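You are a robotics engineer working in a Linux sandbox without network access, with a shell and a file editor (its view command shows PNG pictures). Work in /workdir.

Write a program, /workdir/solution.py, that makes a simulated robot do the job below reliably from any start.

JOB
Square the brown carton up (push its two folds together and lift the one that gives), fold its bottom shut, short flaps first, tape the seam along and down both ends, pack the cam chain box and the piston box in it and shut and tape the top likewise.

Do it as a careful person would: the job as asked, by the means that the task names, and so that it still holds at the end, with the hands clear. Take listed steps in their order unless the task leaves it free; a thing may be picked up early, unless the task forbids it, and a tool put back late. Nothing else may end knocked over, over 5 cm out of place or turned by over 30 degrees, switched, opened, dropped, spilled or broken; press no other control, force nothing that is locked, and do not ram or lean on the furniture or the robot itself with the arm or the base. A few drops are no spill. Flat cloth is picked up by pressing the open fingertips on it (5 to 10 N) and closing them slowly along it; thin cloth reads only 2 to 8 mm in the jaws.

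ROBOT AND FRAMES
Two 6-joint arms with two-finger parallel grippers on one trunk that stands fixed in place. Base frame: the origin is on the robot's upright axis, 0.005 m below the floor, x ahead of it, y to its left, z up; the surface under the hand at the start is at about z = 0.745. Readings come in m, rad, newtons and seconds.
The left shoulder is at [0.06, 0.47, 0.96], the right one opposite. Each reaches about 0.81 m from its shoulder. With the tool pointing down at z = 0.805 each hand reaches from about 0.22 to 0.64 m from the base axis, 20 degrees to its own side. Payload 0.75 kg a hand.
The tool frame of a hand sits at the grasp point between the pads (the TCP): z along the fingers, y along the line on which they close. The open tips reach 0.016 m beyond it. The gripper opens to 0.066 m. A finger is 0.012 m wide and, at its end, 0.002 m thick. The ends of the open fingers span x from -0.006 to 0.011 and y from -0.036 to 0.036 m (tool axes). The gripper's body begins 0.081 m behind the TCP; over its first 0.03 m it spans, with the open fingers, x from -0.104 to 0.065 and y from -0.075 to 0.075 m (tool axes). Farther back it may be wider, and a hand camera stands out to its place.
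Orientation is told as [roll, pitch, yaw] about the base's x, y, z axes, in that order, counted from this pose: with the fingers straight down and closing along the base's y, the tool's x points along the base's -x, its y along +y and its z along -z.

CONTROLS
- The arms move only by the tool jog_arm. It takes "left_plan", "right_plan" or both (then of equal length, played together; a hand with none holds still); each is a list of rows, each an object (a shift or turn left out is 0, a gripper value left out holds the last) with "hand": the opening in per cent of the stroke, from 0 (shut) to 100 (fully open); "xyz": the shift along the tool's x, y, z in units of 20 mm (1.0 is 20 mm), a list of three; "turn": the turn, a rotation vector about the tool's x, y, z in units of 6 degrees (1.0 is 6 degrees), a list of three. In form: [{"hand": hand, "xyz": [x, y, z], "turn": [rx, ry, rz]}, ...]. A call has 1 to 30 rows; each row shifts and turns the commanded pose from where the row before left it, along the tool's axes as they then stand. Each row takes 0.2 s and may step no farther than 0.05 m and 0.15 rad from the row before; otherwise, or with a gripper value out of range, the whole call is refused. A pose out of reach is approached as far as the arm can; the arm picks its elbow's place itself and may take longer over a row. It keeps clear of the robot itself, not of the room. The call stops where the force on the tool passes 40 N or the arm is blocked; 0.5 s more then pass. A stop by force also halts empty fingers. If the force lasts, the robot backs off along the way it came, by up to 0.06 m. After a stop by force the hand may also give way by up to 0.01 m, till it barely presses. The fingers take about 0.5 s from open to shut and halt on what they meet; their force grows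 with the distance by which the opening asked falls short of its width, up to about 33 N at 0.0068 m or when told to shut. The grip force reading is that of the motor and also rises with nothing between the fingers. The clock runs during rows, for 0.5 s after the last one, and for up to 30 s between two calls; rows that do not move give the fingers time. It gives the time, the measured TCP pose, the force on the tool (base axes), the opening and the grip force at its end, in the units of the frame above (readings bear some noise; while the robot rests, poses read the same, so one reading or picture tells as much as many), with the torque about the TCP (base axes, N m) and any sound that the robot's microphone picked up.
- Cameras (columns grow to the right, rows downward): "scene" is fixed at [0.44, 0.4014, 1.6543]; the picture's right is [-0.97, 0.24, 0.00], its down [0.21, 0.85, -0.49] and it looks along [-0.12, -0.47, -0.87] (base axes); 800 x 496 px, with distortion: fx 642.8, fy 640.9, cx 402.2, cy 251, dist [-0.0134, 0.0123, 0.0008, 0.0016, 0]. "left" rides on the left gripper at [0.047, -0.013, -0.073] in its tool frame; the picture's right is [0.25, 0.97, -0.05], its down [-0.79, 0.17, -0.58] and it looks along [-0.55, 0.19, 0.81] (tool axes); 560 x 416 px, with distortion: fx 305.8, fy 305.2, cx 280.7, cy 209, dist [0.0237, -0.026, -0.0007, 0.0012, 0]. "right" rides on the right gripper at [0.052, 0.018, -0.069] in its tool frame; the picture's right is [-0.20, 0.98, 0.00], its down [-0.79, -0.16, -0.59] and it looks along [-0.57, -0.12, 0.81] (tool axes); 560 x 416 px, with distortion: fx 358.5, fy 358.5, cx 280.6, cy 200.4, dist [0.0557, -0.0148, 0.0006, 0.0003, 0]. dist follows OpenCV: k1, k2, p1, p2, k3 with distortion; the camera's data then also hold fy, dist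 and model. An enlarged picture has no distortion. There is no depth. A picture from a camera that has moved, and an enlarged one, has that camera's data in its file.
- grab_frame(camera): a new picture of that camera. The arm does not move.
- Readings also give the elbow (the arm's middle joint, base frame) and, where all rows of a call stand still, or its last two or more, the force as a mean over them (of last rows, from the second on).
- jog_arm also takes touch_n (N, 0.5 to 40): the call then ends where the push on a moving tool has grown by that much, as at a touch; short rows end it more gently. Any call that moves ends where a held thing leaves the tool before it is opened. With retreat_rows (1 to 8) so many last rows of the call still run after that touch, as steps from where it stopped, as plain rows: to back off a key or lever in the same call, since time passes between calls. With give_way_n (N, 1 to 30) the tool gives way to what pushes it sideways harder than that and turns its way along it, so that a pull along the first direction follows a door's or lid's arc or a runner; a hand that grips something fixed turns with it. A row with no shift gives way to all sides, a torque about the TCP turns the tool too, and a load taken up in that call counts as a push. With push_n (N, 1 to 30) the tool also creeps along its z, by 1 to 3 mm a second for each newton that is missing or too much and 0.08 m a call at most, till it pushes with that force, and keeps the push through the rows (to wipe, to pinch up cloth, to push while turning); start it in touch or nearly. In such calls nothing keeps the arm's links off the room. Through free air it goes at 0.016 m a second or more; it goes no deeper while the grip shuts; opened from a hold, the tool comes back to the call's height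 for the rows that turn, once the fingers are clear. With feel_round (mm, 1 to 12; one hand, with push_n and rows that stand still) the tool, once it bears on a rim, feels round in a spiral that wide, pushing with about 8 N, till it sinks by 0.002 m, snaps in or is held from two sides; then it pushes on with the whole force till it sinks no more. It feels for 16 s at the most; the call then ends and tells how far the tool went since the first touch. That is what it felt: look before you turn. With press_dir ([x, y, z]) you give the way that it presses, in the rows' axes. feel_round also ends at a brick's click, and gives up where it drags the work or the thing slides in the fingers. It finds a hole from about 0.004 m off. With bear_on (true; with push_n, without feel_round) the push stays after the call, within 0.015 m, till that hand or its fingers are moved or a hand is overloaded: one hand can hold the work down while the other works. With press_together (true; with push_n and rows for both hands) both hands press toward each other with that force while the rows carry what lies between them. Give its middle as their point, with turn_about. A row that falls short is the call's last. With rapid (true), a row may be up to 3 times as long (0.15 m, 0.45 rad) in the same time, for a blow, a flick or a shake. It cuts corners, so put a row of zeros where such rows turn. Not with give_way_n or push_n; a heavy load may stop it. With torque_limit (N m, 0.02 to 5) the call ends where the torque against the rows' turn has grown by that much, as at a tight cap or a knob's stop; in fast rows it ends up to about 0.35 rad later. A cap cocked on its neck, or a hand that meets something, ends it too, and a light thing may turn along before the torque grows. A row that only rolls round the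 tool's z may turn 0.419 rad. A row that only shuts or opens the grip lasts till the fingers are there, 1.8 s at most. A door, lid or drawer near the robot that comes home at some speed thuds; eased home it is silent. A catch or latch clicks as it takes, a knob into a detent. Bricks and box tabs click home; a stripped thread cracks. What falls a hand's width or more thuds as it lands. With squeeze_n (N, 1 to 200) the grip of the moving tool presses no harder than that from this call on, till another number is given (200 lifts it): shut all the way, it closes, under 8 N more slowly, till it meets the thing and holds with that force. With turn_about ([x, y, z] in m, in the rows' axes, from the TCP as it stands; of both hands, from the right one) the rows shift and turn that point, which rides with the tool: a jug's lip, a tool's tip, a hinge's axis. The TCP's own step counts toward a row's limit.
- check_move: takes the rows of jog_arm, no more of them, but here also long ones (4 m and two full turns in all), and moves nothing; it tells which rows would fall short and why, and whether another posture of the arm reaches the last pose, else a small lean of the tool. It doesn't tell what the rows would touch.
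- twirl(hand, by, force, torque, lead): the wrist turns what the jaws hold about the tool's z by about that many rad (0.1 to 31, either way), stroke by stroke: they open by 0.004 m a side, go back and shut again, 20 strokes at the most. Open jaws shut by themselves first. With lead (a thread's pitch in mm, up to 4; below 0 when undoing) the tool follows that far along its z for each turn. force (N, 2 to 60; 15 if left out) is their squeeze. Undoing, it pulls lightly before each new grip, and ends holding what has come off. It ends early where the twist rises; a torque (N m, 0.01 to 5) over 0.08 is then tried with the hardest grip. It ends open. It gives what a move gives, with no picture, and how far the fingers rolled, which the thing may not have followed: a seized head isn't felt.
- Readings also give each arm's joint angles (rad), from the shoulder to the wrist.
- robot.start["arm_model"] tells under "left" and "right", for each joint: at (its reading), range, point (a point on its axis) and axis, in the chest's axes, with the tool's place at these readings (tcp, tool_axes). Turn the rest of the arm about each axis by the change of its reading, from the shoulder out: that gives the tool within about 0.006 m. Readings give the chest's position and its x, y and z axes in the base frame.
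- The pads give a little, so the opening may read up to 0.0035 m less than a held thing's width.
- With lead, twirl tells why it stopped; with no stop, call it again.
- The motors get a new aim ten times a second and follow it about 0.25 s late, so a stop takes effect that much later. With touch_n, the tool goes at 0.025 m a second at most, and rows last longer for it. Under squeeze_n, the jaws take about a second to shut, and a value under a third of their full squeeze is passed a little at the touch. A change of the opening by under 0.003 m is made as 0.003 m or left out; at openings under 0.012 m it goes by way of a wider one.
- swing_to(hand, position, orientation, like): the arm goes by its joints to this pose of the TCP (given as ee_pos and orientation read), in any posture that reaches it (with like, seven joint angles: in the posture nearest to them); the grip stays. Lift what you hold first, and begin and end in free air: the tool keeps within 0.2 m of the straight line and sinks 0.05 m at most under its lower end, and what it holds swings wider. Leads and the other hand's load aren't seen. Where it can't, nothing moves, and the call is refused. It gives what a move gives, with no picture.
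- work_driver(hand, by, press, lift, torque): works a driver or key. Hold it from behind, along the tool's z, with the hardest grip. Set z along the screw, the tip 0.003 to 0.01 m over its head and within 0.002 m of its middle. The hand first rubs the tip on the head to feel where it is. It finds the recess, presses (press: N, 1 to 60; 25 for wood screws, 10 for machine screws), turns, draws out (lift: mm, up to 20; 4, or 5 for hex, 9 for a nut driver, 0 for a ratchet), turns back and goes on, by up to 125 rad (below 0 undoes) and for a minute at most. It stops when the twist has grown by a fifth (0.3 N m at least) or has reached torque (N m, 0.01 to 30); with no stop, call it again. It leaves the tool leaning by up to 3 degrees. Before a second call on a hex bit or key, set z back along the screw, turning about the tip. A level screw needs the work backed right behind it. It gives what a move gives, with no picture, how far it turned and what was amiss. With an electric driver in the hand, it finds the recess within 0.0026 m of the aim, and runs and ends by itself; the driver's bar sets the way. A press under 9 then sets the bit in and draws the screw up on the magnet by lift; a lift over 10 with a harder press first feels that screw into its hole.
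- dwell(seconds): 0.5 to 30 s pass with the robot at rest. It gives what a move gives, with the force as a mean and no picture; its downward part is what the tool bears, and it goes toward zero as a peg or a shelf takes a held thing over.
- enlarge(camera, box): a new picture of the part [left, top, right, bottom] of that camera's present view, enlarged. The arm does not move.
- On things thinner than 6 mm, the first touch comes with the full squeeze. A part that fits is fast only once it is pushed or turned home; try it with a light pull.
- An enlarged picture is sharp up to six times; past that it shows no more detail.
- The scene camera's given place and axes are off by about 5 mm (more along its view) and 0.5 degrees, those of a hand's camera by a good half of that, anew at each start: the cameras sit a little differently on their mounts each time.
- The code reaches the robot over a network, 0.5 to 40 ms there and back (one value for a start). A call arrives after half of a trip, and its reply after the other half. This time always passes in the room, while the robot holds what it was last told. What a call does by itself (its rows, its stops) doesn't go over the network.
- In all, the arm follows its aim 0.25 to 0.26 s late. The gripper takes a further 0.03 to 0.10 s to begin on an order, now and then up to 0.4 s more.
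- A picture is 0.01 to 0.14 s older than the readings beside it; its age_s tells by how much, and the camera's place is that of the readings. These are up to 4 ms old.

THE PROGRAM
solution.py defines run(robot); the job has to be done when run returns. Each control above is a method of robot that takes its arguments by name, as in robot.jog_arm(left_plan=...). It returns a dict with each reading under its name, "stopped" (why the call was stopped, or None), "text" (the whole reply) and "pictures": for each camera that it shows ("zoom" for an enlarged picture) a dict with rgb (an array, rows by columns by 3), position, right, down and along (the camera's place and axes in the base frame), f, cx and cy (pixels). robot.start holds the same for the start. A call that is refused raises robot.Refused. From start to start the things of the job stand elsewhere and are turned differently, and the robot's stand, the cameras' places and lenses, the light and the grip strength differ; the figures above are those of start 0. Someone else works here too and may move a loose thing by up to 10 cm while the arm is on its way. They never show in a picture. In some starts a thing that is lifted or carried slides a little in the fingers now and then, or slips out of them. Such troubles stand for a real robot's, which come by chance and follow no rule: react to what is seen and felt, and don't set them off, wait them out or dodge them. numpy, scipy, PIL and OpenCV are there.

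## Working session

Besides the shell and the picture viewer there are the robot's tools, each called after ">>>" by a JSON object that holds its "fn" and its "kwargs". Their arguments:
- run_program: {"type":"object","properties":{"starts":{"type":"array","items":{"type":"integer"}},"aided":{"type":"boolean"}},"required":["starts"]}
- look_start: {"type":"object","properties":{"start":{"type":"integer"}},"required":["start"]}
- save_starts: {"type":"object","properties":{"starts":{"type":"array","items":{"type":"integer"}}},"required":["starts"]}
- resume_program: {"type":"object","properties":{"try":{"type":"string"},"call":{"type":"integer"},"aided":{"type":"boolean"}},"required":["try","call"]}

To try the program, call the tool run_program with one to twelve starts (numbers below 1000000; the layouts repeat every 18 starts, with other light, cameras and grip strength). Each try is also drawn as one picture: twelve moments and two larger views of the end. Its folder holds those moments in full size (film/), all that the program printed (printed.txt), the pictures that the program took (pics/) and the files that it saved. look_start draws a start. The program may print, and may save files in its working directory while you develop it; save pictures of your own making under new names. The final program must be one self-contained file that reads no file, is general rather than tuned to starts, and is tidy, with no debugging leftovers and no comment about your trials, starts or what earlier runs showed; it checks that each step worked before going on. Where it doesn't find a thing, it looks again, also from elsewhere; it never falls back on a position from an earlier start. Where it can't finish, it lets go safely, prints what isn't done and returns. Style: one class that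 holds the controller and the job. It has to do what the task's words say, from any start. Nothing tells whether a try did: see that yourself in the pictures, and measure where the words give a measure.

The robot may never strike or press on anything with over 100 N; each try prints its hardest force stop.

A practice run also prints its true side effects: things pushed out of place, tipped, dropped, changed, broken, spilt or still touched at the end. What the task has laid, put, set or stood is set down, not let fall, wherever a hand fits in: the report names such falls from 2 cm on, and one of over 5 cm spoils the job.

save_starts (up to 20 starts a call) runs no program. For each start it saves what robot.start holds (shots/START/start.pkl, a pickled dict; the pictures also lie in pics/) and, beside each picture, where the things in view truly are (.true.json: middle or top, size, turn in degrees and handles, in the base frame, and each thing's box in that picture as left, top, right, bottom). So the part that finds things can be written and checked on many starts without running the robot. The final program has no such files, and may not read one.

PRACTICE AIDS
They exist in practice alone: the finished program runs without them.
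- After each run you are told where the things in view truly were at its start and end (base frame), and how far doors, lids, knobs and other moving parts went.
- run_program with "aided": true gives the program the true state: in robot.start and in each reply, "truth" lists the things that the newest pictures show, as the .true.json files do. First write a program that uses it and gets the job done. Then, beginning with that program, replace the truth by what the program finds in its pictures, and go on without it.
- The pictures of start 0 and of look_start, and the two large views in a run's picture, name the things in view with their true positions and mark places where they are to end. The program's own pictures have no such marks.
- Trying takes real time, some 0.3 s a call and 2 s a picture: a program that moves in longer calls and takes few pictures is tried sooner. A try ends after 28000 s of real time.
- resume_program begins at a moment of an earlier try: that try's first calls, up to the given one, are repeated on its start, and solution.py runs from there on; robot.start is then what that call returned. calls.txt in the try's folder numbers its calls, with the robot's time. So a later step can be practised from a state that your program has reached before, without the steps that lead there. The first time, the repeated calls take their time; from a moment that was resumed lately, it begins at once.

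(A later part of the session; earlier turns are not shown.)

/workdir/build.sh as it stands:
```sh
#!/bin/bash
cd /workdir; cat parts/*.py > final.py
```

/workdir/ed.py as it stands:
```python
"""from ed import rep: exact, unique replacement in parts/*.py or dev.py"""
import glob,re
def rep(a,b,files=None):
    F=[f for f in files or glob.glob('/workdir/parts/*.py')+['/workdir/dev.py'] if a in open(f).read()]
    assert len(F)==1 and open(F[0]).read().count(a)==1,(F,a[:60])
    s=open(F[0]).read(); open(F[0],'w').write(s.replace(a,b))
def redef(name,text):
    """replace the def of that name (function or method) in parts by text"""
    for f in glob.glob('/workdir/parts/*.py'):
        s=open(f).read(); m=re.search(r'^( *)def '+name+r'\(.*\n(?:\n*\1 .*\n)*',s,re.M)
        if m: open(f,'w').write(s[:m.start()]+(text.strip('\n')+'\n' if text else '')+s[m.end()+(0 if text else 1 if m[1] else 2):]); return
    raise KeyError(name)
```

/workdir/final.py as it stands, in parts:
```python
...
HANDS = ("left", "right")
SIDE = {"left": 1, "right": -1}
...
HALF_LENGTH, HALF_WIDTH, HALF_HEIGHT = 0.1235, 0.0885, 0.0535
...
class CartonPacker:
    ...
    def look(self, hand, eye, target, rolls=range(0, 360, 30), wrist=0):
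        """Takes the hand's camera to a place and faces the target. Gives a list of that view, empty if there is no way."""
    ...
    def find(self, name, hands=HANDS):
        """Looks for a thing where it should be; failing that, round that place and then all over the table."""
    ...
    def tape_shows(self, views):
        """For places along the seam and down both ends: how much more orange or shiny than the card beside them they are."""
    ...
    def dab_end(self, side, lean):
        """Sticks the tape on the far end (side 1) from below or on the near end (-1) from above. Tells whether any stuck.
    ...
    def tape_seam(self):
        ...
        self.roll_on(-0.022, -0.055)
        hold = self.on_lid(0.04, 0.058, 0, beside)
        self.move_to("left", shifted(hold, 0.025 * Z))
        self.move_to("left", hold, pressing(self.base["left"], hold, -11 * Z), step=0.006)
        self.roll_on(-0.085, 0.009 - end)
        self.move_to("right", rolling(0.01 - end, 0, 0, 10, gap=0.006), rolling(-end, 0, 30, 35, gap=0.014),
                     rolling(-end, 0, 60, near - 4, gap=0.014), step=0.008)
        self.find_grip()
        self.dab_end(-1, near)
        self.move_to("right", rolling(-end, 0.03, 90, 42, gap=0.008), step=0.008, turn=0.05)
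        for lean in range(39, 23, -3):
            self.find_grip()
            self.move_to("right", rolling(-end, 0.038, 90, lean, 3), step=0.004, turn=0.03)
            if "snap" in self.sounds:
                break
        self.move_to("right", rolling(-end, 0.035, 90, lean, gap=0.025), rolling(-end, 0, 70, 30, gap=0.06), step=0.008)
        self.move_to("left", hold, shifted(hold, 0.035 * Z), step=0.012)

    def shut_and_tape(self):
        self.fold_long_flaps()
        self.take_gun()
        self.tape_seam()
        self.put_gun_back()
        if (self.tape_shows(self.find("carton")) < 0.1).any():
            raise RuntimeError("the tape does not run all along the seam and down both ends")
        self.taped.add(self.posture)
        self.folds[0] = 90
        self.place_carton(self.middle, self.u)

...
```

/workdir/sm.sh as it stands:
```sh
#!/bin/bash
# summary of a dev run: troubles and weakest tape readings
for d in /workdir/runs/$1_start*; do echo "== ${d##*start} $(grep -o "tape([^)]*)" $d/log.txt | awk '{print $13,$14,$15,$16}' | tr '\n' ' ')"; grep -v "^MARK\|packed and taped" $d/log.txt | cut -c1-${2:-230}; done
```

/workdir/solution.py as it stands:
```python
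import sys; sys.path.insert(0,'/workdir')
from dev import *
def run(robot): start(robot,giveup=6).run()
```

```bash
cd /workdir && python3 - <<'E'
from ed import *
rep('''        self.dab_end(-1, near)
''','''        self.dab_end(-1, near)
        self.sounds = ""
''')
rep('''        if (self.tape_shows(self.find("carton")) < 0.1).any():
''','''        views = self.find("carton")
        for hand in HANDS:
            end = self.middle - SIDE[hand] * HALF_LENGTH * self.u + 0.04 * Z
            views += self.look(hand, end - 0.15 * SIDE[hand] * self.u - 0.04 * self.v + 0.24 * Z, end)
        if (self.tape_shows(views) < 0.1).any():
''')
E
./build.sh; for r in 086_start43 084_start28; do timeout 280 python3 dry.py $r 2>&1 | tail -3; done; grep "MARK tape_seam" runs/086_start8/log.txt | cut -c1-200; grep -o "MARK tape_seam @[0-9.]*@[^(]*([^)]*)[a-z0-9-]*" runs/08[0146]_*/log.txt | grep "d-\?[0-9]*s" | cut -c6-120
```

```text
086_start43 ok fold_long_flaps  l.Ft:5;take_gun  r.right:-80;tape_seam  r.right:-10 r.arm:4 l.arm:3;put_gun_back  r.right:-108;packC  l.Fm:-4;packP  l.Fm:5;short2  r.Ft:-2;take_gun  r.right:-80;tape_seam  r.arm:4 l.arm:3;put_gun_back  r.right:-108
084_start28 ok tape_seam  r.arm:-1 l.arm:-2;up2  r.deck:-2 r.gun:1 l.deck:-1;packC  l.Fm:5;tape_seam  r.deck:4 r.arm:-2 l.arm:-3
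MARK tape_seam @758.2@ t[0 0 2 2]  76(172 1 26)d0s5 88(136 4 -46)d1s6r 88(136 1 -27)d1s5r 86(135 3 -8)r 85(131 3 24)d1s6 90(110 2 12)d1s5r 90(-149 2 11)d0s5rrrrrrrrrrr 87(-135 3 -0)r 87(-137 -2 -31)r 
MARK tape_seam @1399.3@   80(170 5 27)d0s6 89(137 4 -43)d1s5r 90(137 3 -26)d1s5r 91(136 3 -6)d1s5r 85(133 -1 25) 90(110 2 12)d1s5r 90(-149 -3 11)rrrrrrrrr 90(-135 -3 -7)r 89(-136 -1 -27)r 90(-136 -4 -
080_start13/log.txt:MARK tape_seam @1237.2@   91(168 -2 29)d-1s6
080_start13/log.txt:MARK tape_seam @1904.5@   87(168 2 26)d-1s7
081_start13/log.txt:MARK tape_seam @746.2@ t[0 0 1 2]  85(168 3 32)d-1s7
081_start13/log.txt:MARK tape_seam @1076.2@ t[0 0 1 2]  87(169 4 27)d-1s8
081_start13/log.txt:MARK tape_seam @1434.0@ t[0 0 2 1]  87(165 3 28)d-2s7
081_start13/log.txt:MARK tape_seam @1746.2@   87(167 1 27)d-1s7
084_start26/log.txt:MARK tape_seam @772.5@ t[0 0 1 2]  75(170 12 23)d0s9
084_start26/log.txt:MARK tape_seam @1417.5@   76(171 9 24)d0s7
084_start31/log.txt:MARK tape_seam @749.3@ t[0 0 2 0]  87(169 1 28)d-0s6
084_start31/log.txt:MARK tape_seam @1476.2@   88(171 -3 25)d-0s6
086_start39/log.txt:MARK tape_seam @734.8@   85(174 4 27)d-0s8
086_start42/log.txt:MARK tape_seam @1481.0@ t[94 91 90 90]  92(171 7 27)d-0s5
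086_start43/log.txt:MARK tape_seam @1534.4@   84(165 3 24)d-0s5
086_start53/log.txt:MARK tape_seam @763.1@ t[0 0 0 0]  86(169 8 28)d-0s5
086_start53/log.txt:MARK tape_seam @1414.8@   89(171 6 27)d0s5
086_start55/log.txt:MARK tape_seam @883.6@ t[0 0 2 1]  85(173 0 25)d0s7
086_start55/log.txt:MARK tape_seam @1534.0@   76(167 -1 27)d-1s8
086_start8/log.txt:MARK tape_seam @758.2@ t[0 0 2 2]  76(172 1 26)d0s5
086_start8/log.txt:MARK tape_seam @1399.3@   80(170 5 27)d0s6
```

>>> {"fn": "run_program", "kwargs": {"starts": [54,56,57,58,59,60,61,62,63,64,67,69], "aided": true}}

```text
start 54: the program ran to its end; ended at 1537 s after 806 calls; force stops 0; side effects: none; picture: runs/087_start54/film.png
truly, at the start (base frame, m): brown carton middle [0.364, -0.133, 0.747], turned -97.0 degrees; cam chain box middle [0.354, 0.149, 0.759], turned -94.0 degrees; piston box middle [0.491, 0.141, 0.77], turned 86.0 degrees; brown carton left bottom flap middle [0.279, -0.087, 0.754], turned to 0.0 degrees (shut 90.0, open 0.0); brown carton left wall middle [0.368, -0.098, 0.754], turned to 2.0 degrees (shut 90.0, open 0.0); brown carton back wall middle [0.345, -0.302, 0.757], turned to 178.0 degrees (shut 90.0, open 0.0); brown carton front top flap middle [0.458, -0.144, 0.747], turned to 0.0 degrees (shut 90.0, open 0.0); brown carton left top flap middle [0.458, -0.108, 0.754], turned to 0.0 degrees (shut 90.0, open 0.0); brown carton back top flap middle [0.438, -0.313, 0.757], turned to 0.0 degrees (shut 90.0, open 0.0); brown carton front bottom flap middle [0.271, -0.122, 0.747], turned to 0.0 degrees (shut 90.0, open 0.0); brown carton back bottom flap middle [0.251, -0.291, 0.757], turned to 0.0 degrees (shut 90.0, open 0.0); carton leaflet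 middle [0.67, -0.22, 0.878], turned -119.0 degrees; red tape gun middle [0.394, -0.51, 0.774], turned 25.0 degrees
truly, at the end (base frame, m): brown carton middle [0.414, -0.027, 0.798], turned -51.0 degrees; red tape gun middle [0.396, -0.507, 0.774], turned 25.0 degrees; blue work t-shirt middle [0.473, -0.783, 0.791], its own corners (two of the hem, then the upper outer ends) [[0.414, -0.872, 0.747], [0.437, -0.844, 0.747], [0.495, -0.885, 0.776], [0.481, -0.882, 0.749]], the middle of its top edge [0.504, -0.729, 0.824], 12% lying open
truly, parts that move: brown carton left bottom flap turns from 90 (shut) to 0 (open) degrees: 0 at the start, 0 to 150.9 on the way, 89.7 at the end; brown carton left wall turns from 90 (shut) to 0 (open) degrees: 2 at the start, 2 to 132.1 on the way, 87.9 at the end; brown carton back wall turns from 90 (shut) to 0 (open) degrees: 178 at the start, 47.9 to 178 on the way, 92.1 at the end; brown carton front top flap turns from 90 (shut) to 0 (open) degrees: 0 at the start, 0 to 90.3 on the way, 90.3 at the end; brown carton left top flap turns from 90 (shut) to 0 (open) degrees: 0 at the start, 0 to 151.5 on the way, 92.5 at the end; brown carton back top flap turns from 90 (shut) to 0 (open) degrees: 0 at the start, -2.8 to 90.3 on the way, 90.2 at the end; brown carton front bottom flap turns from 90 (shut) to 0 (open) degrees: 0 at the start, 0 to 90.3 on the way, 90 at the end; brown carton back bottom flap turns from 90 (shut) to 0 (open) degrees: 0 at the start, 0 to 90.3 on the way, 90 at the end

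start 56: the program ran to its end; ended at 1738 s after 885 calls; force stops 1, the hardest at 40 N; side effects: none; picture: runs/087_start56/film.png
truly, at the start (base frame, m): brown carton middle [0.295, -0.158, 0.742], turned -87.0 degrees; cam chain box middle [0.333, 0.177, 0.754], turned -95.0 degrees; brown carton inside top [0.251, -0.161, 0.829], turned -87.0 degrees; piston box middle [0.464, 0.18, 0.765], turned -123.0 degrees; brown carton back top flap middle [0.398, -0.323, 0.752], turned to 0.0 degrees (shut 90.0, open 0.0); brown carton back wall middle [0.304, -0.328, 0.752], turned to 178.0 degrees (shut 90.0, open 0.0); brown carton front top flap middle [0.389, -0.153, 0.742], turned to 0.0 degrees (shut 90.0, open 0.0); brown carton left top flap middle [0.383, -0.119, 0.749], turned to 0.0 degrees (shut 90.0, open 0.0); brown carton left wall middle [0.293, -0.123, 0.749], turned to 2.0 degrees (shut 90.0, open 0.0); brown carton back bottom flap middle [0.211, -0.333, 0.752], turned to 0.0 degrees (shut 90.0, open 0.0); brown carton front bottom flap middle [0.202, -0.163, 0.742], turned to 0.0 degrees (shut 90.0, open 0.0); brown carton left bottom flap middle [0.204, -0.128, 0.749], turned to 0.0 degrees (shut 90.0, open 0.0); carton leaflet middle [0.682, -0.118, 0.873], turned -84.0 degrees; red tape gun middle [0.464, -0.524, 0.769], turned 9.0 degrees
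truly, at the end (base frame, m): brown carton middle [0.453, -0.017, 0.793], turned -51.0 degrees; red tape gun middle [0.465, -0.523, 0.769], turned 9.0 degrees; blue work t-shirt middle [0.533, -0.749, 0.786], its own corners (two of the hem, then the upper outer ends) [[0.485, -0.845, 0.742], [0.505, -0.814, 0.742], [0.567, -0.848, 0.771], [0.553, -0.846, 0.744]], the middle of its top edge [0.558, -0.692, 0.819], 12% lying open
truly, parts that move: brown carton back top flap turns from 90 (shut) to 0 (open) degrees: 0 at the start, -1.9 to 90.3 on the way, 90.2 at the end; brown carton back wall turns from 90 (shut) to 0 (open) degrees: 178 at the start, 51 to 178 on the way, 92.2 at the end; brown carton front top flap turns from 90 (shut) to 0 (open) degrees: 0 at the start, -0.3 to 90.3 on the way, 90.3 at the end; brown carton left top flap turns from 90 (shut) to 0 (open) degrees: 0 at the start, 0 to 153.6 on the way, 93.8 at the end; brown carton left wall turns from 90 (shut) to 0 (open) degrees: 2 at the start, 2 to 129.1 on the way, 87.8 at the end; brown carton back bottom flap turns from 90 (shut) to 0 (open) degrees: 0 at the start, 0 to 90.3 on the way, 90 at the end; brown carton front bottom flap turns from 90 (shut) to 0 (open) degrees: 0 at the start, 0 to 90.3 on the way, 90 at the end; brown carton left bottom flap turns from 90 (shut) to 0 (open) degrees: 0 at the start, 0 to 150.5 on the way, 89.7 at the end

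start 57: the program ran to its end; ended at 1739 s after 876 calls; force stops 1, the hardest at 40 N; side effects: none; picture: runs/087_start57/film.png
truly, at the start (base frame, m): brown carton middle [0.43, -0.106, 0.733], turned -80.0 degrees; cam chain box middle [0.368, 0.182, 0.745], turned -74.0 degrees; brown carton inside top [0.386, -0.114, 0.82], turned -80.0 degrees; piston box middle [0.574, 0.228, 0.756], turned -116.0 degrees; brown carton left bottom flap middle [0.335, -0.087, 0.74], turned to 0.0 degrees (shut 90.0, open 0.0); brown carton front bottom flap middle [0.338, -0.123, 0.733], turned to 0.0 degrees (shut 90.0, open 0.0); brown carton back bottom flap middle [0.368, -0.29, 0.743], turned to 0.0 degrees (shut 90.0, open 0.0); brown carton left wall middle [0.424, -0.071, 0.74], turned to 2.0 degrees (shut 90.0, open 0.0); brown carton back wall middle [0.46, -0.273, 0.743], turned to 178.0 degrees (shut 90.0, open 0.0); brown carton left top flap middle [0.512, -0.055, 0.74], turned to 0.0 degrees (shut 90.0, open 0.0); brown carton front top flap middle [0.522, -0.089, 0.733], turned to 0.0 degrees (shut 90.0, open 0.0); brown carton back top flap middle [0.552, -0.256, 0.743], turned to 0.0 degrees (shut 90.0, open 0.0)
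truly, at the end (base frame, m): brown carton middle [0.462, -0.016, 0.784], turned -48.0 degrees; red tape gun middle [0.444, -0.511, 0.761], turned 14.0 degrees
truly, parts that move: brown carton left bottom flap turns from 90 (shut) to 0 (open) degrees: 0 at the start, 0 to 150.9 on the way, 89.8 at the end; brown carton front bottom flap turns from 90 (shut) to 0 (open) degrees: 0 at the start, 0 to 90.4 on the way, 90 at the end; brown carton back bottom flap turns from 90 (shut) to 0 (open) degrees: 0 at the start, 0 to 90.3 on the way, 90 at the end; brown carton left wall turns from 90 (shut) to 0 (open) degrees: 2 at the start, 2 to 131.7 on the way, 88.3 at the end; brown carton back wall turns from 90 (shut) to 0 (open) degrees: 178 at the start, 48.3 to 178 on the way, 91.7 at the end; brown carton left top flap turns from 90 (shut) to 0 (open) degrees: 0 at the start, 0 to 152.4 on the way, 92.9 at the end; brown carton front top flap turns from 90 (shut) to 0 (open) degrees: 0 at the start, -0.7 to 90.3 on the way, 90.3 at the end; brown carton back top flap turns from 90 (shut) to 0 (open) degrees: 0 at the start, -2.4 to 90.3 on the way, 90.2 at the end

start 58: the program ran to its end; ended at 1502 s after 766 calls; force stops 0; side effects: none; picture: runs/087_start58/film.png
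truly, at the start (base frame, m): brown carton middle [0.372, -0.147, 0.743], turned -98.0 degrees; cam chain box middle [0.385, 0.217, 0.755], turned 124.0 degrees; brown carton inside top [0.328, -0.141, 0.83], turned -98.0 degrees; piston box middle [0.521, 0.166, 0.767], turned 78.0 degrees; brown carton back wall middle [0.348, -0.315, 0.753], turned to 178.0 degrees (shut 90.0, open 0.0); brown carton back top flap middle [0.441, -0.329, 0.753], turned to 0.0 degrees (shut 90.0, open 0.0); brown carton back bottom flap middle [0.255, -0.302, 0.753], turned to 0.0 degrees (shut 90.0, open 0.0); brown carton front top flap middle [0.465, -0.16, 0.743], turned to 0.0 degrees (shut 90.0, open 0.0); brown carton left wall middle [0.377, -0.112, 0.75], turned to 2.0 degrees (shut 90.0, open 0.0); brown carton left top flap middle [0.466, -0.125, 0.75], turned to 0.0 degrees (shut 90.0, open 0.0); brown carton front bottom flap middle [0.279, -0.134, 0.743], turned to 0.0 degrees (shut 90.0, open 0.0); brown carton left bottom flap middle [0.288, -0.1, 0.75], turned to 0.0 degrees (shut 90.0, open 0.0); red tape gun middle [0.448, -0.561, 0.771], turned 1.0 degrees; carton leaflet middle [0.769, -0.192, 0.874], turned -116.0 degrees
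truly, at the end (base frame, m): brown carton middle [0.453, -0.014, 0.794], turned -49.0 degrees; red tape gun middle [0.448, -0.558, 0.771], turned -1.0 degrees; blue work t-shirt middle [0.531, -0.806, 0.787], its own corners (two of the hem, then the upper outer ends) [[0.473, -0.895, 0.743], [0.496, -0.867, 0.743], [0.554, -0.908, 0.772], [0.54, -0.905, 0.745]], the middle of its top edge [0.562, -0.752, 0.82], 12% lying open
truly, parts that move: brown carton back wall turns from 90 (shut) to 0 (open) degrees: 178 at the start, 48.2 to 178 on the way, 92 at the end; brown carton back top flap turns from 90 (shut) to 0 (open) degrees: 0 at the start, -2.1 to 90.3 on the way, 90.2 at the end; brown carton back bottom flap turns from 90 (shut) to 0 (open) degrees: 0 at the start, 0 to 90.3 on the way, 90 at the end; brown carton front top flap turns from 90 (shut) to 0 (open) degrees: 0 at the start, -0.5 to 90.3 on the way, 90.3 at the end; brown carton left wall turns from 90 (shut) to 0 (open) degrees: 2 at the start, 2 to 131.8 on the way, 88 at the end; brown carton left top flap turns from 90 (shut) to 0 (open) degrees: 0 at the start, 0 to 153.6 on the way, 93.9 at the end; brown carton front bottom flap turns from 90 (shut) to 0 (open) degrees: 0 at the start, 0 to 90.3 on the way, 90 at the end; brown carton left bottom flap turns from 90 (shut) to 0 (open) degrees: 0 at the start, 0 to 149 on the way, 89.7 at the end

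start 59: the program ran to its end; ended at 1470 s after 745 calls; force stops 0; side effects: none; picture: runs/087_start59/film.png
truly, at the start (base frame, m): brown carton middle [0.422, -0.101, 0.742], turned -87.0 degrees; cam chain box middle [0.325, 0.145, 0.753], turned 5.0 degrees; brown carton inside top [0.377, -0.103, 0.828], turned -87.0 degrees; piston box middle [0.479, 0.146, 0.764], turned -108.0 degrees; brown carton front bottom flap middle [0.328, -0.106, 0.742], turned to 0.0 degrees (shut 90.0, open 0.0); brown carton back bottom flap middle [0.337, -0.276, 0.751], turned to 0.0 degrees (shut 90.0, open 0.0); brown carton left bottom flap middle [0.33, -0.071, 0.749], turned to 0.0 degrees (shut 90.0, open 0.0); brown carton back wall middle [0.431, -0.271, 0.751], turned to 178.0 degrees (shut 90.0, open 0.0); brown carton right bottom flap middle [0.343, -0.311, 0.745], turned to -0.0 degrees (shut 90.0, open 0.0); brown carton left wall middle [0.42, -0.066, 0.749], turned to 2.0 degrees (shut 90.0, open 0.0); brown carton right wall middle [0.433, -0.306, 0.745], turned to 2.0 degrees (shut 90.0, open 0.0); brown carton left top flap middle [0.509, -0.061, 0.749], turned to 0.0 degrees (shut 90.0, open 0.0); brown carton front top flap middle [0.515, -0.096, 0.742], turned to 0.0 degrees (shut 90.0, open 0.0); brown carton back top flap middle [0.525, -0.265, 0.751], turned to 0.0 degrees (shut 90.0, open 0.0); brown carton right top flap middle [0.523, -0.301, 0.745], turned to -0.0 degrees (shut 90.0, open 0.0)
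truly, at the end (base frame, m): brown carton middle [0.464, -0.009, 0.792], turned -48.0 degrees; red tape gun middle [0.505, -0.522, 0.769], turned -10.0 degrees
truly, parts that move: brown carton front bottom flap turns from 90 (shut) to 0 (open) degrees: 0 at the start, 0 to 90.4 on the way, 90 at the end; brown carton back bottom flap turns from 90 (shut) to 0 (open) degrees: 0 at the start, 0 to 90.3 on the way, 90 at the end; brown carton left bottom flap turns from 90 (shut) to 0 (open) degrees: 0 at the start, 0 to 153.6 on the way, 89.7 at the end; brown carton back wall turns from 90 (shut) to 0 (open) degrees: 178 at the start, 48.6 to 178 on the way, 92.1 at the end; brown carton right bottom flap turns from 90 (shut) to 0 (open) degrees: -0 at the start, -0 to 147.8 on the way, 89.7 at the end; brown carton left wall turns from 90 (shut) to 0 (open) degrees: 2 at the start, 2 to 131.4 on the way, 87.9 at the end; brown carton right wall turns from 90 (shut) to 0 (open) degrees: 2 at the start, 2 to 131.4 on the way, 87.9 at the end; brown carton left top flap turns from 90 (shut) to 0 (open) degrees: 0 at the start, 0 to 153 on the way, 93.4 at the end

start 60: the program ran to its end; ended at 780 s after 366 calls; force stops 1, the hardest at 40 N; side effects: none; picture: runs/087_start60/film.png
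truly, at the start (base frame, m): brown carton middle [0.392, -0.082, 0.745], turned -64.0 degrees; cam chain box middle [0.279, 0.212, 0.757], turned -91.0 degrees; brown carton inside top [0.352, -0.101, 0.831], turned -64.0 degrees; piston box middle [0.379, 0.214, 0.769], turned 114.0 degrees; brown carton left top flap middle [0.457, -0.011, 0.752], turned to 0.0 degrees (shut 90.0, open 0.0); brown carton left bottom flap middle [0.295, -0.09, 0.752], turned to 0.0 degrees (shut 90.0, open 0.0); brown carton left wall middle [0.376, -0.05, 0.752], turned to 2.0 degrees (shut 90.0, open 0.0); brown carton front bottom flap middle [0.307, -0.123, 0.745], turned to 0.0 degrees (shut 90.0, open 0.0); brown carton front top flap middle [0.476, -0.04, 0.745], turned to 0.0 degrees (shut 90.0, open 0.0); yellow towel middle [0.537, 0.454, 0.775], its own corners [[0.5, 0.445, 0.748], [0.448, 0.373, 0.766], [0.556, 0.338, 0.802], [0.598, 0.571, 0.762]], 26% lying open; blue towel tub middle [0.514, 0.451, 0.771], turned -85.0 degrees; brown carton back bottom flap middle [0.382, -0.276, 0.754], turned to 0.0 degrees (shut 90.0, open 0.0); brown carton back wall middle [0.467, -0.234, 0.754], turned to 178.0 degrees (shut 90.0, open 0.0); brown carton right bottom flap middle [0.401, -0.305, 0.748], turned to -0.0 degrees (shut 90.0, open 0.0); brown carton right wall middle [0.482, -0.266, 0.748], turned to 2.0 degrees (shut 90.0, open 0.0); brown carton back top flap middle [0.551, -0.193, 0.754], turned to 0.0 degrees (shut 90.0, open 0.0)
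truly, at the end (base frame, m): brown carton inside top [0.358, 0.517, 0.879], turned -112.0 degrees; piston box middle [0.521, 0.228, 0.769], turned -180.0 degrees; brown carton left bottom flap middle [0.349, 0.569, 0.795], turned to 1.4 degrees (shut 90.0, open 0.0); brown carton left wall middle [0.43, 0.534, 0.814], turned to 2.0 degrees (shut 90.0, open 0.0); brown carton left top flap middle [0.511, 0.498, 0.832], turned to 1.0 degrees (shut 90.0, open 0.0); brown carton front top flap middle [0.502, 0.465, 0.822], turned to -1.0 degrees (shut 90.0, open 0.0); brown carton back bottom flap middle [0.267, 0.382, 0.777], turned to -0.6 degrees (shut 90.0, open 0.0); red tape gun middle [0.461, -0.509, 0.772], turned 9.0 degrees; brown carton back wall middle [0.352, 0.345, 0.796], turned to 178.0 degrees (shut 90.0, open 0.0); brown carton right bottom flap middle [0.259, 0.348, 0.768], turned to 0.8 degrees (shut 90.0, open 0.0); yellow towel middle [0.537, 0.453, 0.775], its own corners [[0.499, 0.445, 0.748], [0.45, 0.369, 0.777], [0.567, 0.337, 0.8], [0.599, 0.577, 0.764]], 27% lying open; blue towel tub middle [0.514, 0.451, 0.771], turned -85.0 degrees; brown carton right wall middle [0.34, 0.313, 0.785], turned to 2.0 degrees (shut 90.0, open 0.0); brown carton back top flap middle [0.436, 0.308, 0.814], turned to 0.6 degrees (shut 90.0, open 0.0)
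truly, parts that move: brown carton left top flap turns from 90 (shut) to 0 (open) degrees: 0 at the start, 0 to 1 on the way, 1 at the end; brown carton left bottom flap turns from 90 (shut) to 0 (open) degrees: 0 at the start, 0 to 1.4 on the way, 1.4 at the end; brown carton left wall turns from 90 (shut) to 0 (open) degrees: 2 at the start, 2 to 2.1 on the way, 2 at the end; brown carton front bottom flap turns from 90 (shut) to 0 (open) degrees: 0 at the start, -1.5 to 0.2 on the way, -1.5 at the end; brown carton front top flap turns from 90 (shut) to 0 (open) degrees: 0 at the start, -1 to 0 on the way, -1 at the end; brown carton back bottom flap turns from 90 (shut) to 0 (open) degrees: 0 at the start, -2 to 0.1 on the way, -0.6 at the end; brown carton back wall turns from 90 (shut) to 0 (open) degrees: 178 at the start, 178 to 178 on the way, 178 at the end; brown carton right bottom flap turns from 90 (shut) to 0 (open) degrees: -0 at the start, -0 to 2.3 on the way, 0.8 at the end

start 61: the program ran to its end; ended at 1535 s after 760 calls; force stops 0; side effects: none; picture: runs/087_start61/film.png
truly, at the start (base frame, m): brown carton middle [0.41, -0.241, 0.746], turned -112.0 degrees; cam chain box middle [0.371, -0.027, 0.758], turned 129.0 degrees; piston box middle [0.475, -0.024, 0.769], turned -16.0 degrees; brown carton left bottom flap middle [0.339, -0.175, 0.753], turned to 0.0 degrees (shut 90.0, open 0.0); brown carton front bottom flap middle [0.323, -0.206, 0.746], turned to 0.0 degrees (shut 90.0, open 0.0); brown carton left wall middle [0.423, -0.208, 0.753], turned to 2.0 degrees (shut 90.0, open 0.0); brown carton back wall middle [0.348, -0.399, 0.756], turned to 178.0 degrees (shut 90.0, open 0.0); brown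 carton back top flap middle [0.435, -0.433, 0.756], turned to 0.0 degrees (shut 90.0, open 0.0); brown carton back bottom flap middle [0.26, -0.364, 0.756], turned to 0.0 degrees (shut 90.0, open 0.0); brown carton front top flap middle [0.497, -0.275, 0.746], turned to 0.0 degrees (shut 90.0, open 0.0); brown carton left top flap middle [0.507, -0.241, 0.753], turned to 0.0 degrees (shut 90.0, open 0.0); carton leaflet middle [0.714, -0.404, 0.877], turned -118.0 degrees; blue towel tub middle [0.695, 0.201, 0.774], turned -105.0 degrees; red tape gun middle [0.315, -0.707, 0.773], turned -15.0 degrees
truly, at the end (base frame, m): brown carton middle [0.465, -0.015, 0.797], turned -50.0 degrees; red tape gun middle [0.318, -0.704, 0.773], turned -16.0 degrees
truly, parts that move: brown carton left bottom flap turns from 90 (shut) to 0 (open) degrees: 0 at the start, 0 to 149.5 on the way, 89.8 at the end; brown carton front bottom flap turns from 90 (shut) to 0 (open) degrees: 0 at the start, 0 to 90.3 on the way, 90 at the end; brown carton left wall turns from 90 (shut) to 0 (open) degrees: 2 at the start, 2 to 132 on the way, 87.8 at the end; brown carton back wall turns from 90 (shut) to 0 (open) degrees: 178 at the start, 48 to 178 on the way, 92.1 at the end; brown carton back top flap turns from 90 (shut) to 0 (open) degrees: 0 at the start, -2 to 90.3 on the way, 90.2 at the end; brown carton back bottom flap turns from 90 (shut) to 0 (open) degrees: 0 at the start, 0 to 90.3 on the way, 90 at the end; brown carton front top flap turns from 90 (shut) to 0 (open) degrees: 0 at the start, 0 to 90.3 on the way, 90.3 at the end; brown carton left top flap turns from 90 (shut) to 0 (open) degrees: 0 at the start, 0 to 152.1 on the way, 92.8 at the end

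start 62: the program ran to its end; ended at 1947 s after 965 calls; force stops 0; side effects: none; picture: runs/087_start62/film.png
truly, at the start (base frame, m): brown carton middle [0.419, -0.091, 0.752], turned -81.0 degrees; cam chain box middle [0.359, 0.222, 0.763], turned -66.0 degrees; brown carton inside top [0.374, -0.098, 0.838], turned -81.0 degrees; piston box middle [0.459, 0.171, 0.774], turned 125.0 degrees; brown carton back bottom flap middle [0.353, -0.274, 0.761], turned to 0.0 degrees (shut 90.0, open 0.0); brown carton back wall middle [0.445, -0.259, 0.761], turned to 178.0 degrees (shut 90.0, open 0.0); brown carton right bottom flap middle [0.362, -0.308, 0.755], turned to -0.0 degrees (shut 90.0, open 0.0); brown carton front bottom flap middle [0.326, -0.106, 0.752], turned to 0.0 degrees (shut 90.0, open 0.0); brown carton right wall middle [0.451, -0.294, 0.755], turned to 2.0 degrees (shut 90.0, open 0.0); brown carton left bottom flap middle [0.324, -0.071, 0.758], turned to 0.0 degrees (shut 90.0, open 0.0); brown carton left wall middle [0.413, -0.056, 0.758], turned to 2.0 degrees (shut 90.0, open 0.0); brown carton back top flap middle [0.538, -0.244, 0.761], turned to 0.0 degrees (shut 90.0, open 0.0); brown carton right top flap middle [0.54, -0.279, 0.755], turned to -0.0 degrees (shut 90.0, open 0.0); brown carton front top flap middle [0.511, -0.076, 0.752], turned to 0.0 degrees (shut 90.0, open 0.0); brown carton left top flap middle [0.502, -0.042, 0.758], turned to 0.0 degrees (shut 90.0, open 0.0); red tape gun middle [0.489, -0.483, 0.779], turned 31.0 degrees
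truly, at the end (base frame, m): brown carton middle [0.467, -0.005, 0.802], turned -48.0 degrees
truly, parts that move: brown carton back bottom flap turns from 90 (shut) to 0 (open) degrees: 0 at the start, 0 to 90.3 on the way, 90 at the end; brown carton back wall turns from 90 (shut) to 0 (open) degrees: 178 at the start, 48.4 to 178 on the way, 92 at the end; brown carton right bottom flap turns from 90 (shut) to 0 (open) degrees: -0 at the start, -0 to 147.2 on the way, 89.7 at the end; brown carton front bottom flap turns from 90 (shut) to 0 (open) degrees: 0 at the start, 0 to 90.3 on the way, 90 at the end; brown carton right wall turns from 90 (shut) to 0 (open) degrees: 2 at the start, 2 to 131.6 on the way, 88 at the end; brown carton left bottom flap turns from 90 (shut) to 0 (open) degrees: 0 at the start, 0 to 146.4 on the way, 89.7 at the end; brown carton left wall turns from 90 (shut) to 0 (open) degrees: 2 at the start, 2 to 131.6 on the way, 88 at the end; brown carton back top flap turns from 90 (shut) to 0 (open) degrees: 0 at the start, -2 to 90.3 on the way, 90.3 at the end

start 63: the program ran to its end; ended at 1551 s after 797 calls; force stops 0; side effects: none; picture: runs/087_start63/film.png
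truly, at the start (base frame, m): brown carton middle [0.443, -0.109, 0.743], turned -85.0 degrees; cam chain box middle [0.352, 0.145, 0.755], turned 153.0 degrees; brown carton inside top [0.398, -0.114, 0.83], turned -85.0 degrees; piston box middle [0.432, 0.219, 0.767], turned -69.0 degrees; brown carton front bottom flap middle [0.349, -0.118, 0.743], turned to 0.0 degrees (shut 90.0, open 0.0); brown carton left bottom flap middle [0.35, -0.083, 0.75], turned to 0.0 degrees (shut 90.0, open 0.0); brown carton back bottom flap middle [0.365, -0.287, 0.753], turned to 0.0 degrees (shut 90.0, open 0.0); brown carton left wall middle [0.439, -0.074, 0.75], turned to 2.0 degrees (shut 90.0, open 0.0); brown carton back wall middle [0.458, -0.279, 0.753], turned to 178.0 degrees (shut 90.0, open 0.0); brown carton right bottom flap middle [0.372, -0.322, 0.746], turned to -0.0 degrees (shut 90.0, open 0.0); brown carton right wall middle [0.461, -0.314, 0.746], turned to 2.0 degrees (shut 90.0, open 0.0); brown carton front top flap middle [0.536, -0.101, 0.743], turned to 0.0 degrees (shut 90.0, open 0.0); brown carton left top flap middle [0.529, -0.066, 0.75], turned to 0.0 degrees (shut 90.0, open 0.0); brown carton back top flap middle [0.552, -0.27, 0.753], turned to 0.0 degrees (shut 90.0, open 0.0); brown carton right top flap middle [0.551, -0.305, 0.746], turned to -0.0 degrees (shut 90.0, open 0.0); carton leaflet middle [0.755, -0.116, 0.874], turned -91.0 degrees
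truly, at the end (base frame, m): brown carton middle [0.46, -0.012, 0.794], turned -50.0 degrees
truly, parts that move: brown carton front bottom flap turns from 90 (shut) to 0 (open) degrees: 0 at the start, 0 to 90.3 on the way, 90 at the end; brown carton left bottom flap turns from 90 (shut) to 0 (open) degrees: 0 at the start, 0 to 148.3 on the way, 89.7 at the end; brown carton back bottom flap turns from 90 (shut) to 0 (open) degrees: 0 at the start, 0 to 90.3 on the way, 90 at the end; brown carton left wall turns from 90 (shut) to 0 (open) degrees: 2 at the start, 2 to 131.7 on the way, 87.9 at the end; brown carton back wall turns from 90 (shut) to 0 (open) degrees: 178 at the start, 48.3 to 178 on the way, 92.1 at the end; brown carton right bottom flap turns from 90 (shut) to 0 (open) degrees: -0 at the start, -0 to 145.5 on the way, 89.7 at the end; brown carton right wall turns from 90 (shut) to 0 (open) degrees: 2 at the start, 2 to 131.7 on the way, 87.9 at the end; brown carton front top flap turns from 90 (shut) to 0 (open) degrees: 0 at the start, 0 to 90.3 on the way, 90.3 at the end

start 64: the program ran to its end; ended at 1467 s after 748 calls; force stops 0; side effects: none; picture: runs/087_start64/film.png
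truly, at the start (base frame, m): brown carton middle [0.312, -0.116, 0.738], turned -95.0 degrees; cam chain box middle [0.375, 0.271, 0.75], turned 168.0 degrees; brown carton inside top [0.267, -0.112, 0.825], turned -95.0 degrees; piston box middle [0.533, 0.183, 0.761], turned -110.0 degrees; brown carton left wall middle [0.315, -0.081, 0.745], turned to 2.0 degrees (shut 90.0, open 0.0); brown carton left top flap middle [0.404, -0.089, 0.745], turned to 0.0 degrees (shut 90.0, open 0.0); brown carton front top flap middle [0.405, -0.124, 0.738], turned to 0.0 degrees (shut 90.0, open 0.0); brown carton left bottom flap middle [0.225, -0.073, 0.745], turned to 0.0 degrees (shut 90.0, open 0.0); brown carton front bottom flap middle [0.218, -0.108, 0.738], turned to 0.0 degrees (shut 90.0, open 0.0); brown carton back wall middle [0.297, -0.285, 0.748], turned to 178.0 degrees (shut 90.0, open 0.0); brown carton back top flap middle [0.391, -0.293, 0.748], turned to 0.0 degrees (shut 90.0, open 0.0); brown carton back bottom flap middle [0.204, -0.277, 0.748], turned to 0.0 degrees (shut 90.0, open 0.0); carton leaflet middle [0.66, -0.109, 0.869], turned -98.0 degrees
truly, at the end (base frame, m): brown carton middle [0.41, -0.033, 0.789], turned -52.0 degrees; blue work t-shirt middle [0.418, -0.725, 0.783], its own corners (two of the hem, then the upper outer ends) [[0.355, -0.811, 0.738], [0.379, -0.785, 0.738], [0.435, -0.829, 0.767], [0.421, -0.824, 0.741]], the middle of its top edge [0.451, -0.674, 0.816], 12% lying open; red tape gun middle [0.374, -0.476, 0.765], turned -24.0 degrees
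truly, parts that move: brown carton left wall turns from 90 (shut) to 0 (open) degrees: 2 at the start, 2 to 132.9 on the way, 87.9 at the end; brown carton left top flap turns from 90 (shut) to 0 (open) degrees: 0 at the start, 0 to 152.8 on the way, 93.2 at the end; brown carton front top flap turns from 90 (shut) to 0 (open) degrees: 0 at the start, 0 to 90.3 on the way, 90.3 at the end; brown carton left bottom flap turns from 90 (shut) to 0 (open) degrees: 0 at the start, 0 to 151.7 on the way, 89.7 at the end; brown carton front bottom flap turns from 90 (shut) to 0 (open) degrees: 0 at the start, 0 to 90.4 on the way, 90 at the end; brown carton back wall turns from 90 (shut) to 0 (open) degrees: 178 at the start, 47.1 to 178 on the way, 92.1 at the end; brown carton back top flap turns from 90 (shut) to 0 (open) degrees: 0 at the start, -2.5 to 90.3 on the way, 90.2 at the end; brown carton back bottom flap turns from 90 (shut) to 0 (open) degrees: 0 at the start, 0 to 90.3 on the way, 90 at the end

start 67: the program ran to its end; ended at 1499 s after 752 calls; force stops 0; side effects: none; picture: runs/087_start67/film.png
truly, at the start (base frame, m): brown carton middle [0.37, -0.1, 0.746], turned -62.0 degrees; cam chain box middle [0.327, 0.134, 0.757], turned -176.0 degrees; brown carton inside top [0.331, -0.121, 0.832], turned -62.0 degrees; piston box middle [0.442, 0.165, 0.769], turned 172.0 degrees; brown carton left top flap middle [0.433, -0.027, 0.753], turned to 0.0 degrees (shut 90.0, open 0.0); brown carton front top flap middle [0.453, -0.056, 0.746], turned to 0.0 degrees (shut 90.0, open 0.0); brown carton left wall middle [0.354, -0.069, 0.753], turned to 2.0 degrees (shut 90.0, open 0.0); brown carton left bottom flap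 middle [0.274, -0.112, 0.753], turned to 0.0 degrees (shut 90.0, open 0.0); brown carton front bottom flap middle [0.287, -0.145, 0.746], turned to 0.0 degrees (shut 90.0, open 0.0); brown carton back bottom flap middle [0.367, -0.295, 0.755], turned to 0.0 degrees (shut 90.0, open 0.0); brown carton back wall middle [0.45, -0.251, 0.755], turned to 178.0 degrees (shut 90.0, open 0.0); brown carton back top flap middle [0.533, -0.207, 0.755], turned to 0.0 degrees (shut 90.0, open 0.0); blue towel tub middle [0.598, 0.447, 0.774], turned -90.0 degrees; yellow towel middle [0.625, 0.445, 0.774], its own corners [[0.589, 0.441, 0.749], [0.526, 0.372, 0.769], [0.575, 0.391, 0.774], [0.693, 0.578, 0.809]], 24% lying open
truly, at the end (base frame, m): brown carton middle [0.46, -0.017, 0.796], turned -49.0 degrees; red tape gun middle [0.533, -0.481, 0.773], turned 20.0 degrees
truly, parts that move: brown carton left top flap turns from 90 (shut) to 0 (open) degrees: 0 at the start, 0 to 152.7 on the way, 93.3 at the end; brown carton front top flap turns from 90 (shut) to 0 (open) degrees: 0 at the start, -0.3 to 90.3 on the way, 90.3 at the end; brown carton left wall turns from 90 (shut) to 0 (open) degrees: 2 at the start, 2 to 130.7 on the way, 87.9 at the end; brown carton left bottom flap turns from 90 (shut) to 0 (open) degrees: 0 at the start, 0 to 144.4 on the way, 89.7 at the end; brown carton front bottom flap turns from 90 (shut) to 0 (open) degrees: 0 at the start, 0 to 90.3 on the way, 90 at the end; brown carton back bottom flap turns from 90 (shut) to 0 (open) degrees: 0 at the start, 0 to 90.3 on the way, 90 at the end; brown carton back wall turns from 90 (shut) to 0 (open) degrees: 178 at the start, 49.3 to 178 on the way, 92.1 at the end; brown carton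 back top flap turns from 90 (shut) to 0 (open) degrees: 0 at the start, -1.9 to 90.3 on the way, 90.2 at the end

start 69: the program ran to its end; ended at 1455 s after 743 calls; force stops 0; side effects: none; picture: runs/087_start69/film.png
truly, at the start (base frame, m): brown carton middle [0.433, -0.11, 0.735], turned -84.0 degrees; cam chain box middle [0.446, 0.224, 0.747], turned 14.0 degrees; brown carton inside top [0.388, -0.115, 0.822], turned -84.0 degrees; piston box middle [0.571, 0.158, 0.758], turned 150.0 degrees; brown carton back bottom flap middle [0.356, -0.289, 0.745], turned to 0.0 degrees (shut 90.0, open 0.0); brown carton back wall middle [0.449, -0.28, 0.745], turned to 178.0 degrees (shut 90.0, open 0.0); brown carton front bottom flap middle [0.339, -0.119, 0.735], turned to 0.0 degrees (shut 90.0, open 0.0); brown carton left bottom flap middle [0.34, -0.084, 0.742], turned to 0.0 degrees (shut 90.0, open 0.0); brown carton left wall middle [0.429, -0.075, 0.742], turned to 2.0 degrees (shut 90.0, open 0.0); brown carton back top flap middle [0.543, -0.27, 0.745], turned to 0.0 degrees (shut 90.0, open 0.0); brown carton front top flap middle [0.526, -0.101, 0.735], turned to 0.0 degrees (shut 90.0, open 0.0); brown carton left top flap middle [0.519, -0.067, 0.742], turned to 0.0 degrees (shut 90.0, open 0.0); red tape gun middle [0.503, -0.491, 0.763], turned 9.0 degrees
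truly, at the end (base frame, m): brown carton middle [0.47, -0.014, 0.786], turned -50.0 degrees; blue work t-shirt middle [0.539, -0.748, 0.779], its own corners (two of the hem, then the upper outer ends) [[0.477, -0.835, 0.735], [0.502, -0.808, 0.735], [0.558, -0.851, 0.764], [0.544, -0.847, 0.737]], the middle of its top edge [0.573, -0.696, 0.812], 12% lying open; red tape gun middle [0.51, -0.488, 0.763], turned 9.0 degrees
truly, parts that move: brown carton back bottom flap turns from 90 (shut) to 0 (open) degrees: 0 at the start, 0 to 90.3 on the way, 90 at the end; brown carton back wall turns from 90 (shut) to 0 (open) degrees: 178 at the start, 47 to 178 on the way, 92.1 at the end; brown carton front bottom flap turns from 90 (shut) to 0 (open) degrees: 0 at the start, 0 to 90.3 on the way, 90 at the end; brown carton left bottom flap turns from 90 (shut) to 0 (open) degrees: 0 at the start, 0 to 150.6 on the way, 89.7 at the end; brown carton left wall turns from 90 (shut) to 0 (open) degrees: 2 at the start, 2 to 133 on the way, 87.9 at the end; brown carton back top flap turns from 90 (shut) to 0 (open) degrees: 0 at the start, -2.4 to 90.3 on the way, 90.2 at the end; brown carton front top flap turns from 90 (shut) to 0 (open) degrees: 0 at the start, 0 to 90.3 on the way, 90.3 at the end; brown carton left top flap turns from 90 (shut) to 0 (open) degrees: 0 at the start, 0 to 151.2 on the way, 92.3 at the end
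```

```bash
cd /workdir; ./sm.sh 087 190 | sed 's/cam[0-9]* //g; s/pis[0-9]* //g; s/; the commanded.*//'
```

```text
== 54 88 85 20 23) 77 76 43 46) 
== 56 56 56 33 27) 57 55 44 42) 
FAIL ['shut_and_tape:1703', 'tape_seam:1691', 'play:643']  89(171 5 26)d0s5 92(137 4 -48)d1s6r 86(138 2 -27)d2s7r 85(138 0 -10)d2s7r 79(129 -2 25)d1s7 85(108 -2 11)d1s6r 86(-148 0 11)d1s6rrr
Trouble: a move was stopped (stopped in row 4 (right hand): the force on the tool passed its limit at 40 N (the readings are from after the stop)
== 57 85 80 45 44) 84 82 53 51) 
FAIL ['shut_and_tape:1703', 'tape_seam:1691', 'play:643']  88(171 4 25)d0s8 88(138 4 -48)d1s9r 86(138 4 -29)d1s9r 88(137 2 -10)d1s9r 83(133 1 26)d1s9 88(108 -1 13)d0s8r 72(-147 4 17)d0s7rrrr
Trouble: a move was stopped (stopped in row 5 (right hand): the force on the tool passed its limit at 40 N (the readings are from after the stop)
== 58 72 65 26 23) 63 60 38 34) 
== 59 70 68 37 37) 70 67 42 42) 
== 60 
FAIL ['square_up:1431', 'open_folds:1409', 'play:643']  car90    l(-1 0 -1)(-3 0 -2)N r(0 0 -1)(-1 -1 -1)N t[0 0 0 1] 
Trouble: a move was stopped (stopped in row 11 (right hand): the force on the tool passed its limit at 40 N (the readings are from after the stop)
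FAIL ['find:1082']  car6 car6 car15 car16 car14 car15 car18 car18 car21 car16 car19 car21 car2 car2 car14 car17 car17 car16 car12 car12 car12 car11 car18 car15 car10 car10 car14 car18 car17 
Trouble: the carton is not to be seen.
FAIL ['find:1082']  car7 car7 car18 car15 car12 car20 car14 car14 car21 car19 car19 car19 car8 car8 car15 car17 car19 car19 car15 car15 car16 car16 car15 car14 car9 car9 car14 car19 car17 ca
Trouble: the carton is not to be seen.
Not done: squaring the carton up; standing it bottom up; folding the bottom's short flaps; shutting and taping the bottom; laying it on its side; standing it top up; packing the chain bo
== 61 58 56 32 37) 59 58 40 44) 
== 62 60 57 38 36) 
FAIL ['shut_and_tape:1704', 'put_gun_back:1593', 'travel:779', 'play:643']     l(0 -1 0)(11 -10 -0)N r(0 0 1)(-2 1 -6)N  thud
Trouble: a move was stopped (stopped in row 12 (right hand): the held thing left the tool
FAIL ['shut_and_tape:1702', 'take_gun:1572', 'find:1082']  gun0 gun31 gun0 gun26 gun0 gun31    l(7 0 19)(-2 1 14)N r(1 1 -0)(10 -6 8)N  
Trouble: the gun is not to be seen.
FAIL ['shut_and_tape:1702', 'take_gun:1572', 'find:1082']  gun0 gun27 gun0 gun28 gun1 gun32    l(6 0 19)(2 0 14)N r(1 1 -2)(10 -6 8)N  
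Trouble: the gun is not to be seen.
FAIL ['shut_and_tape:1702', 'take_gun:1572', 'find:1082']  gun0 gun31 gun0 gun27 gun0 gun30    l(5 -2 19)(-3 4 16)N r(0 2 -0)(11 -7 9)N  
Trouble: the gun is not to be seen.
Not done: shutting and taping the top.
== 63 65 65 36 41) 66 69 50 51) 
FAIL ['park_box:1288', 'pick_box:1232', 'confirm:1102']  pis94(0 1 0 0)    l(0 -1 0)(-10 6 4)N r(0 0 0)(0 2 -1)N  
Trouble: the piston box is no longer where it was.
== 64 68 67 40 36) 70 68 69 71) 
== 67 79 78 43 43) 78 79 44 38) 
== 69 62 59 24 26) 59 53 36 33) 
```

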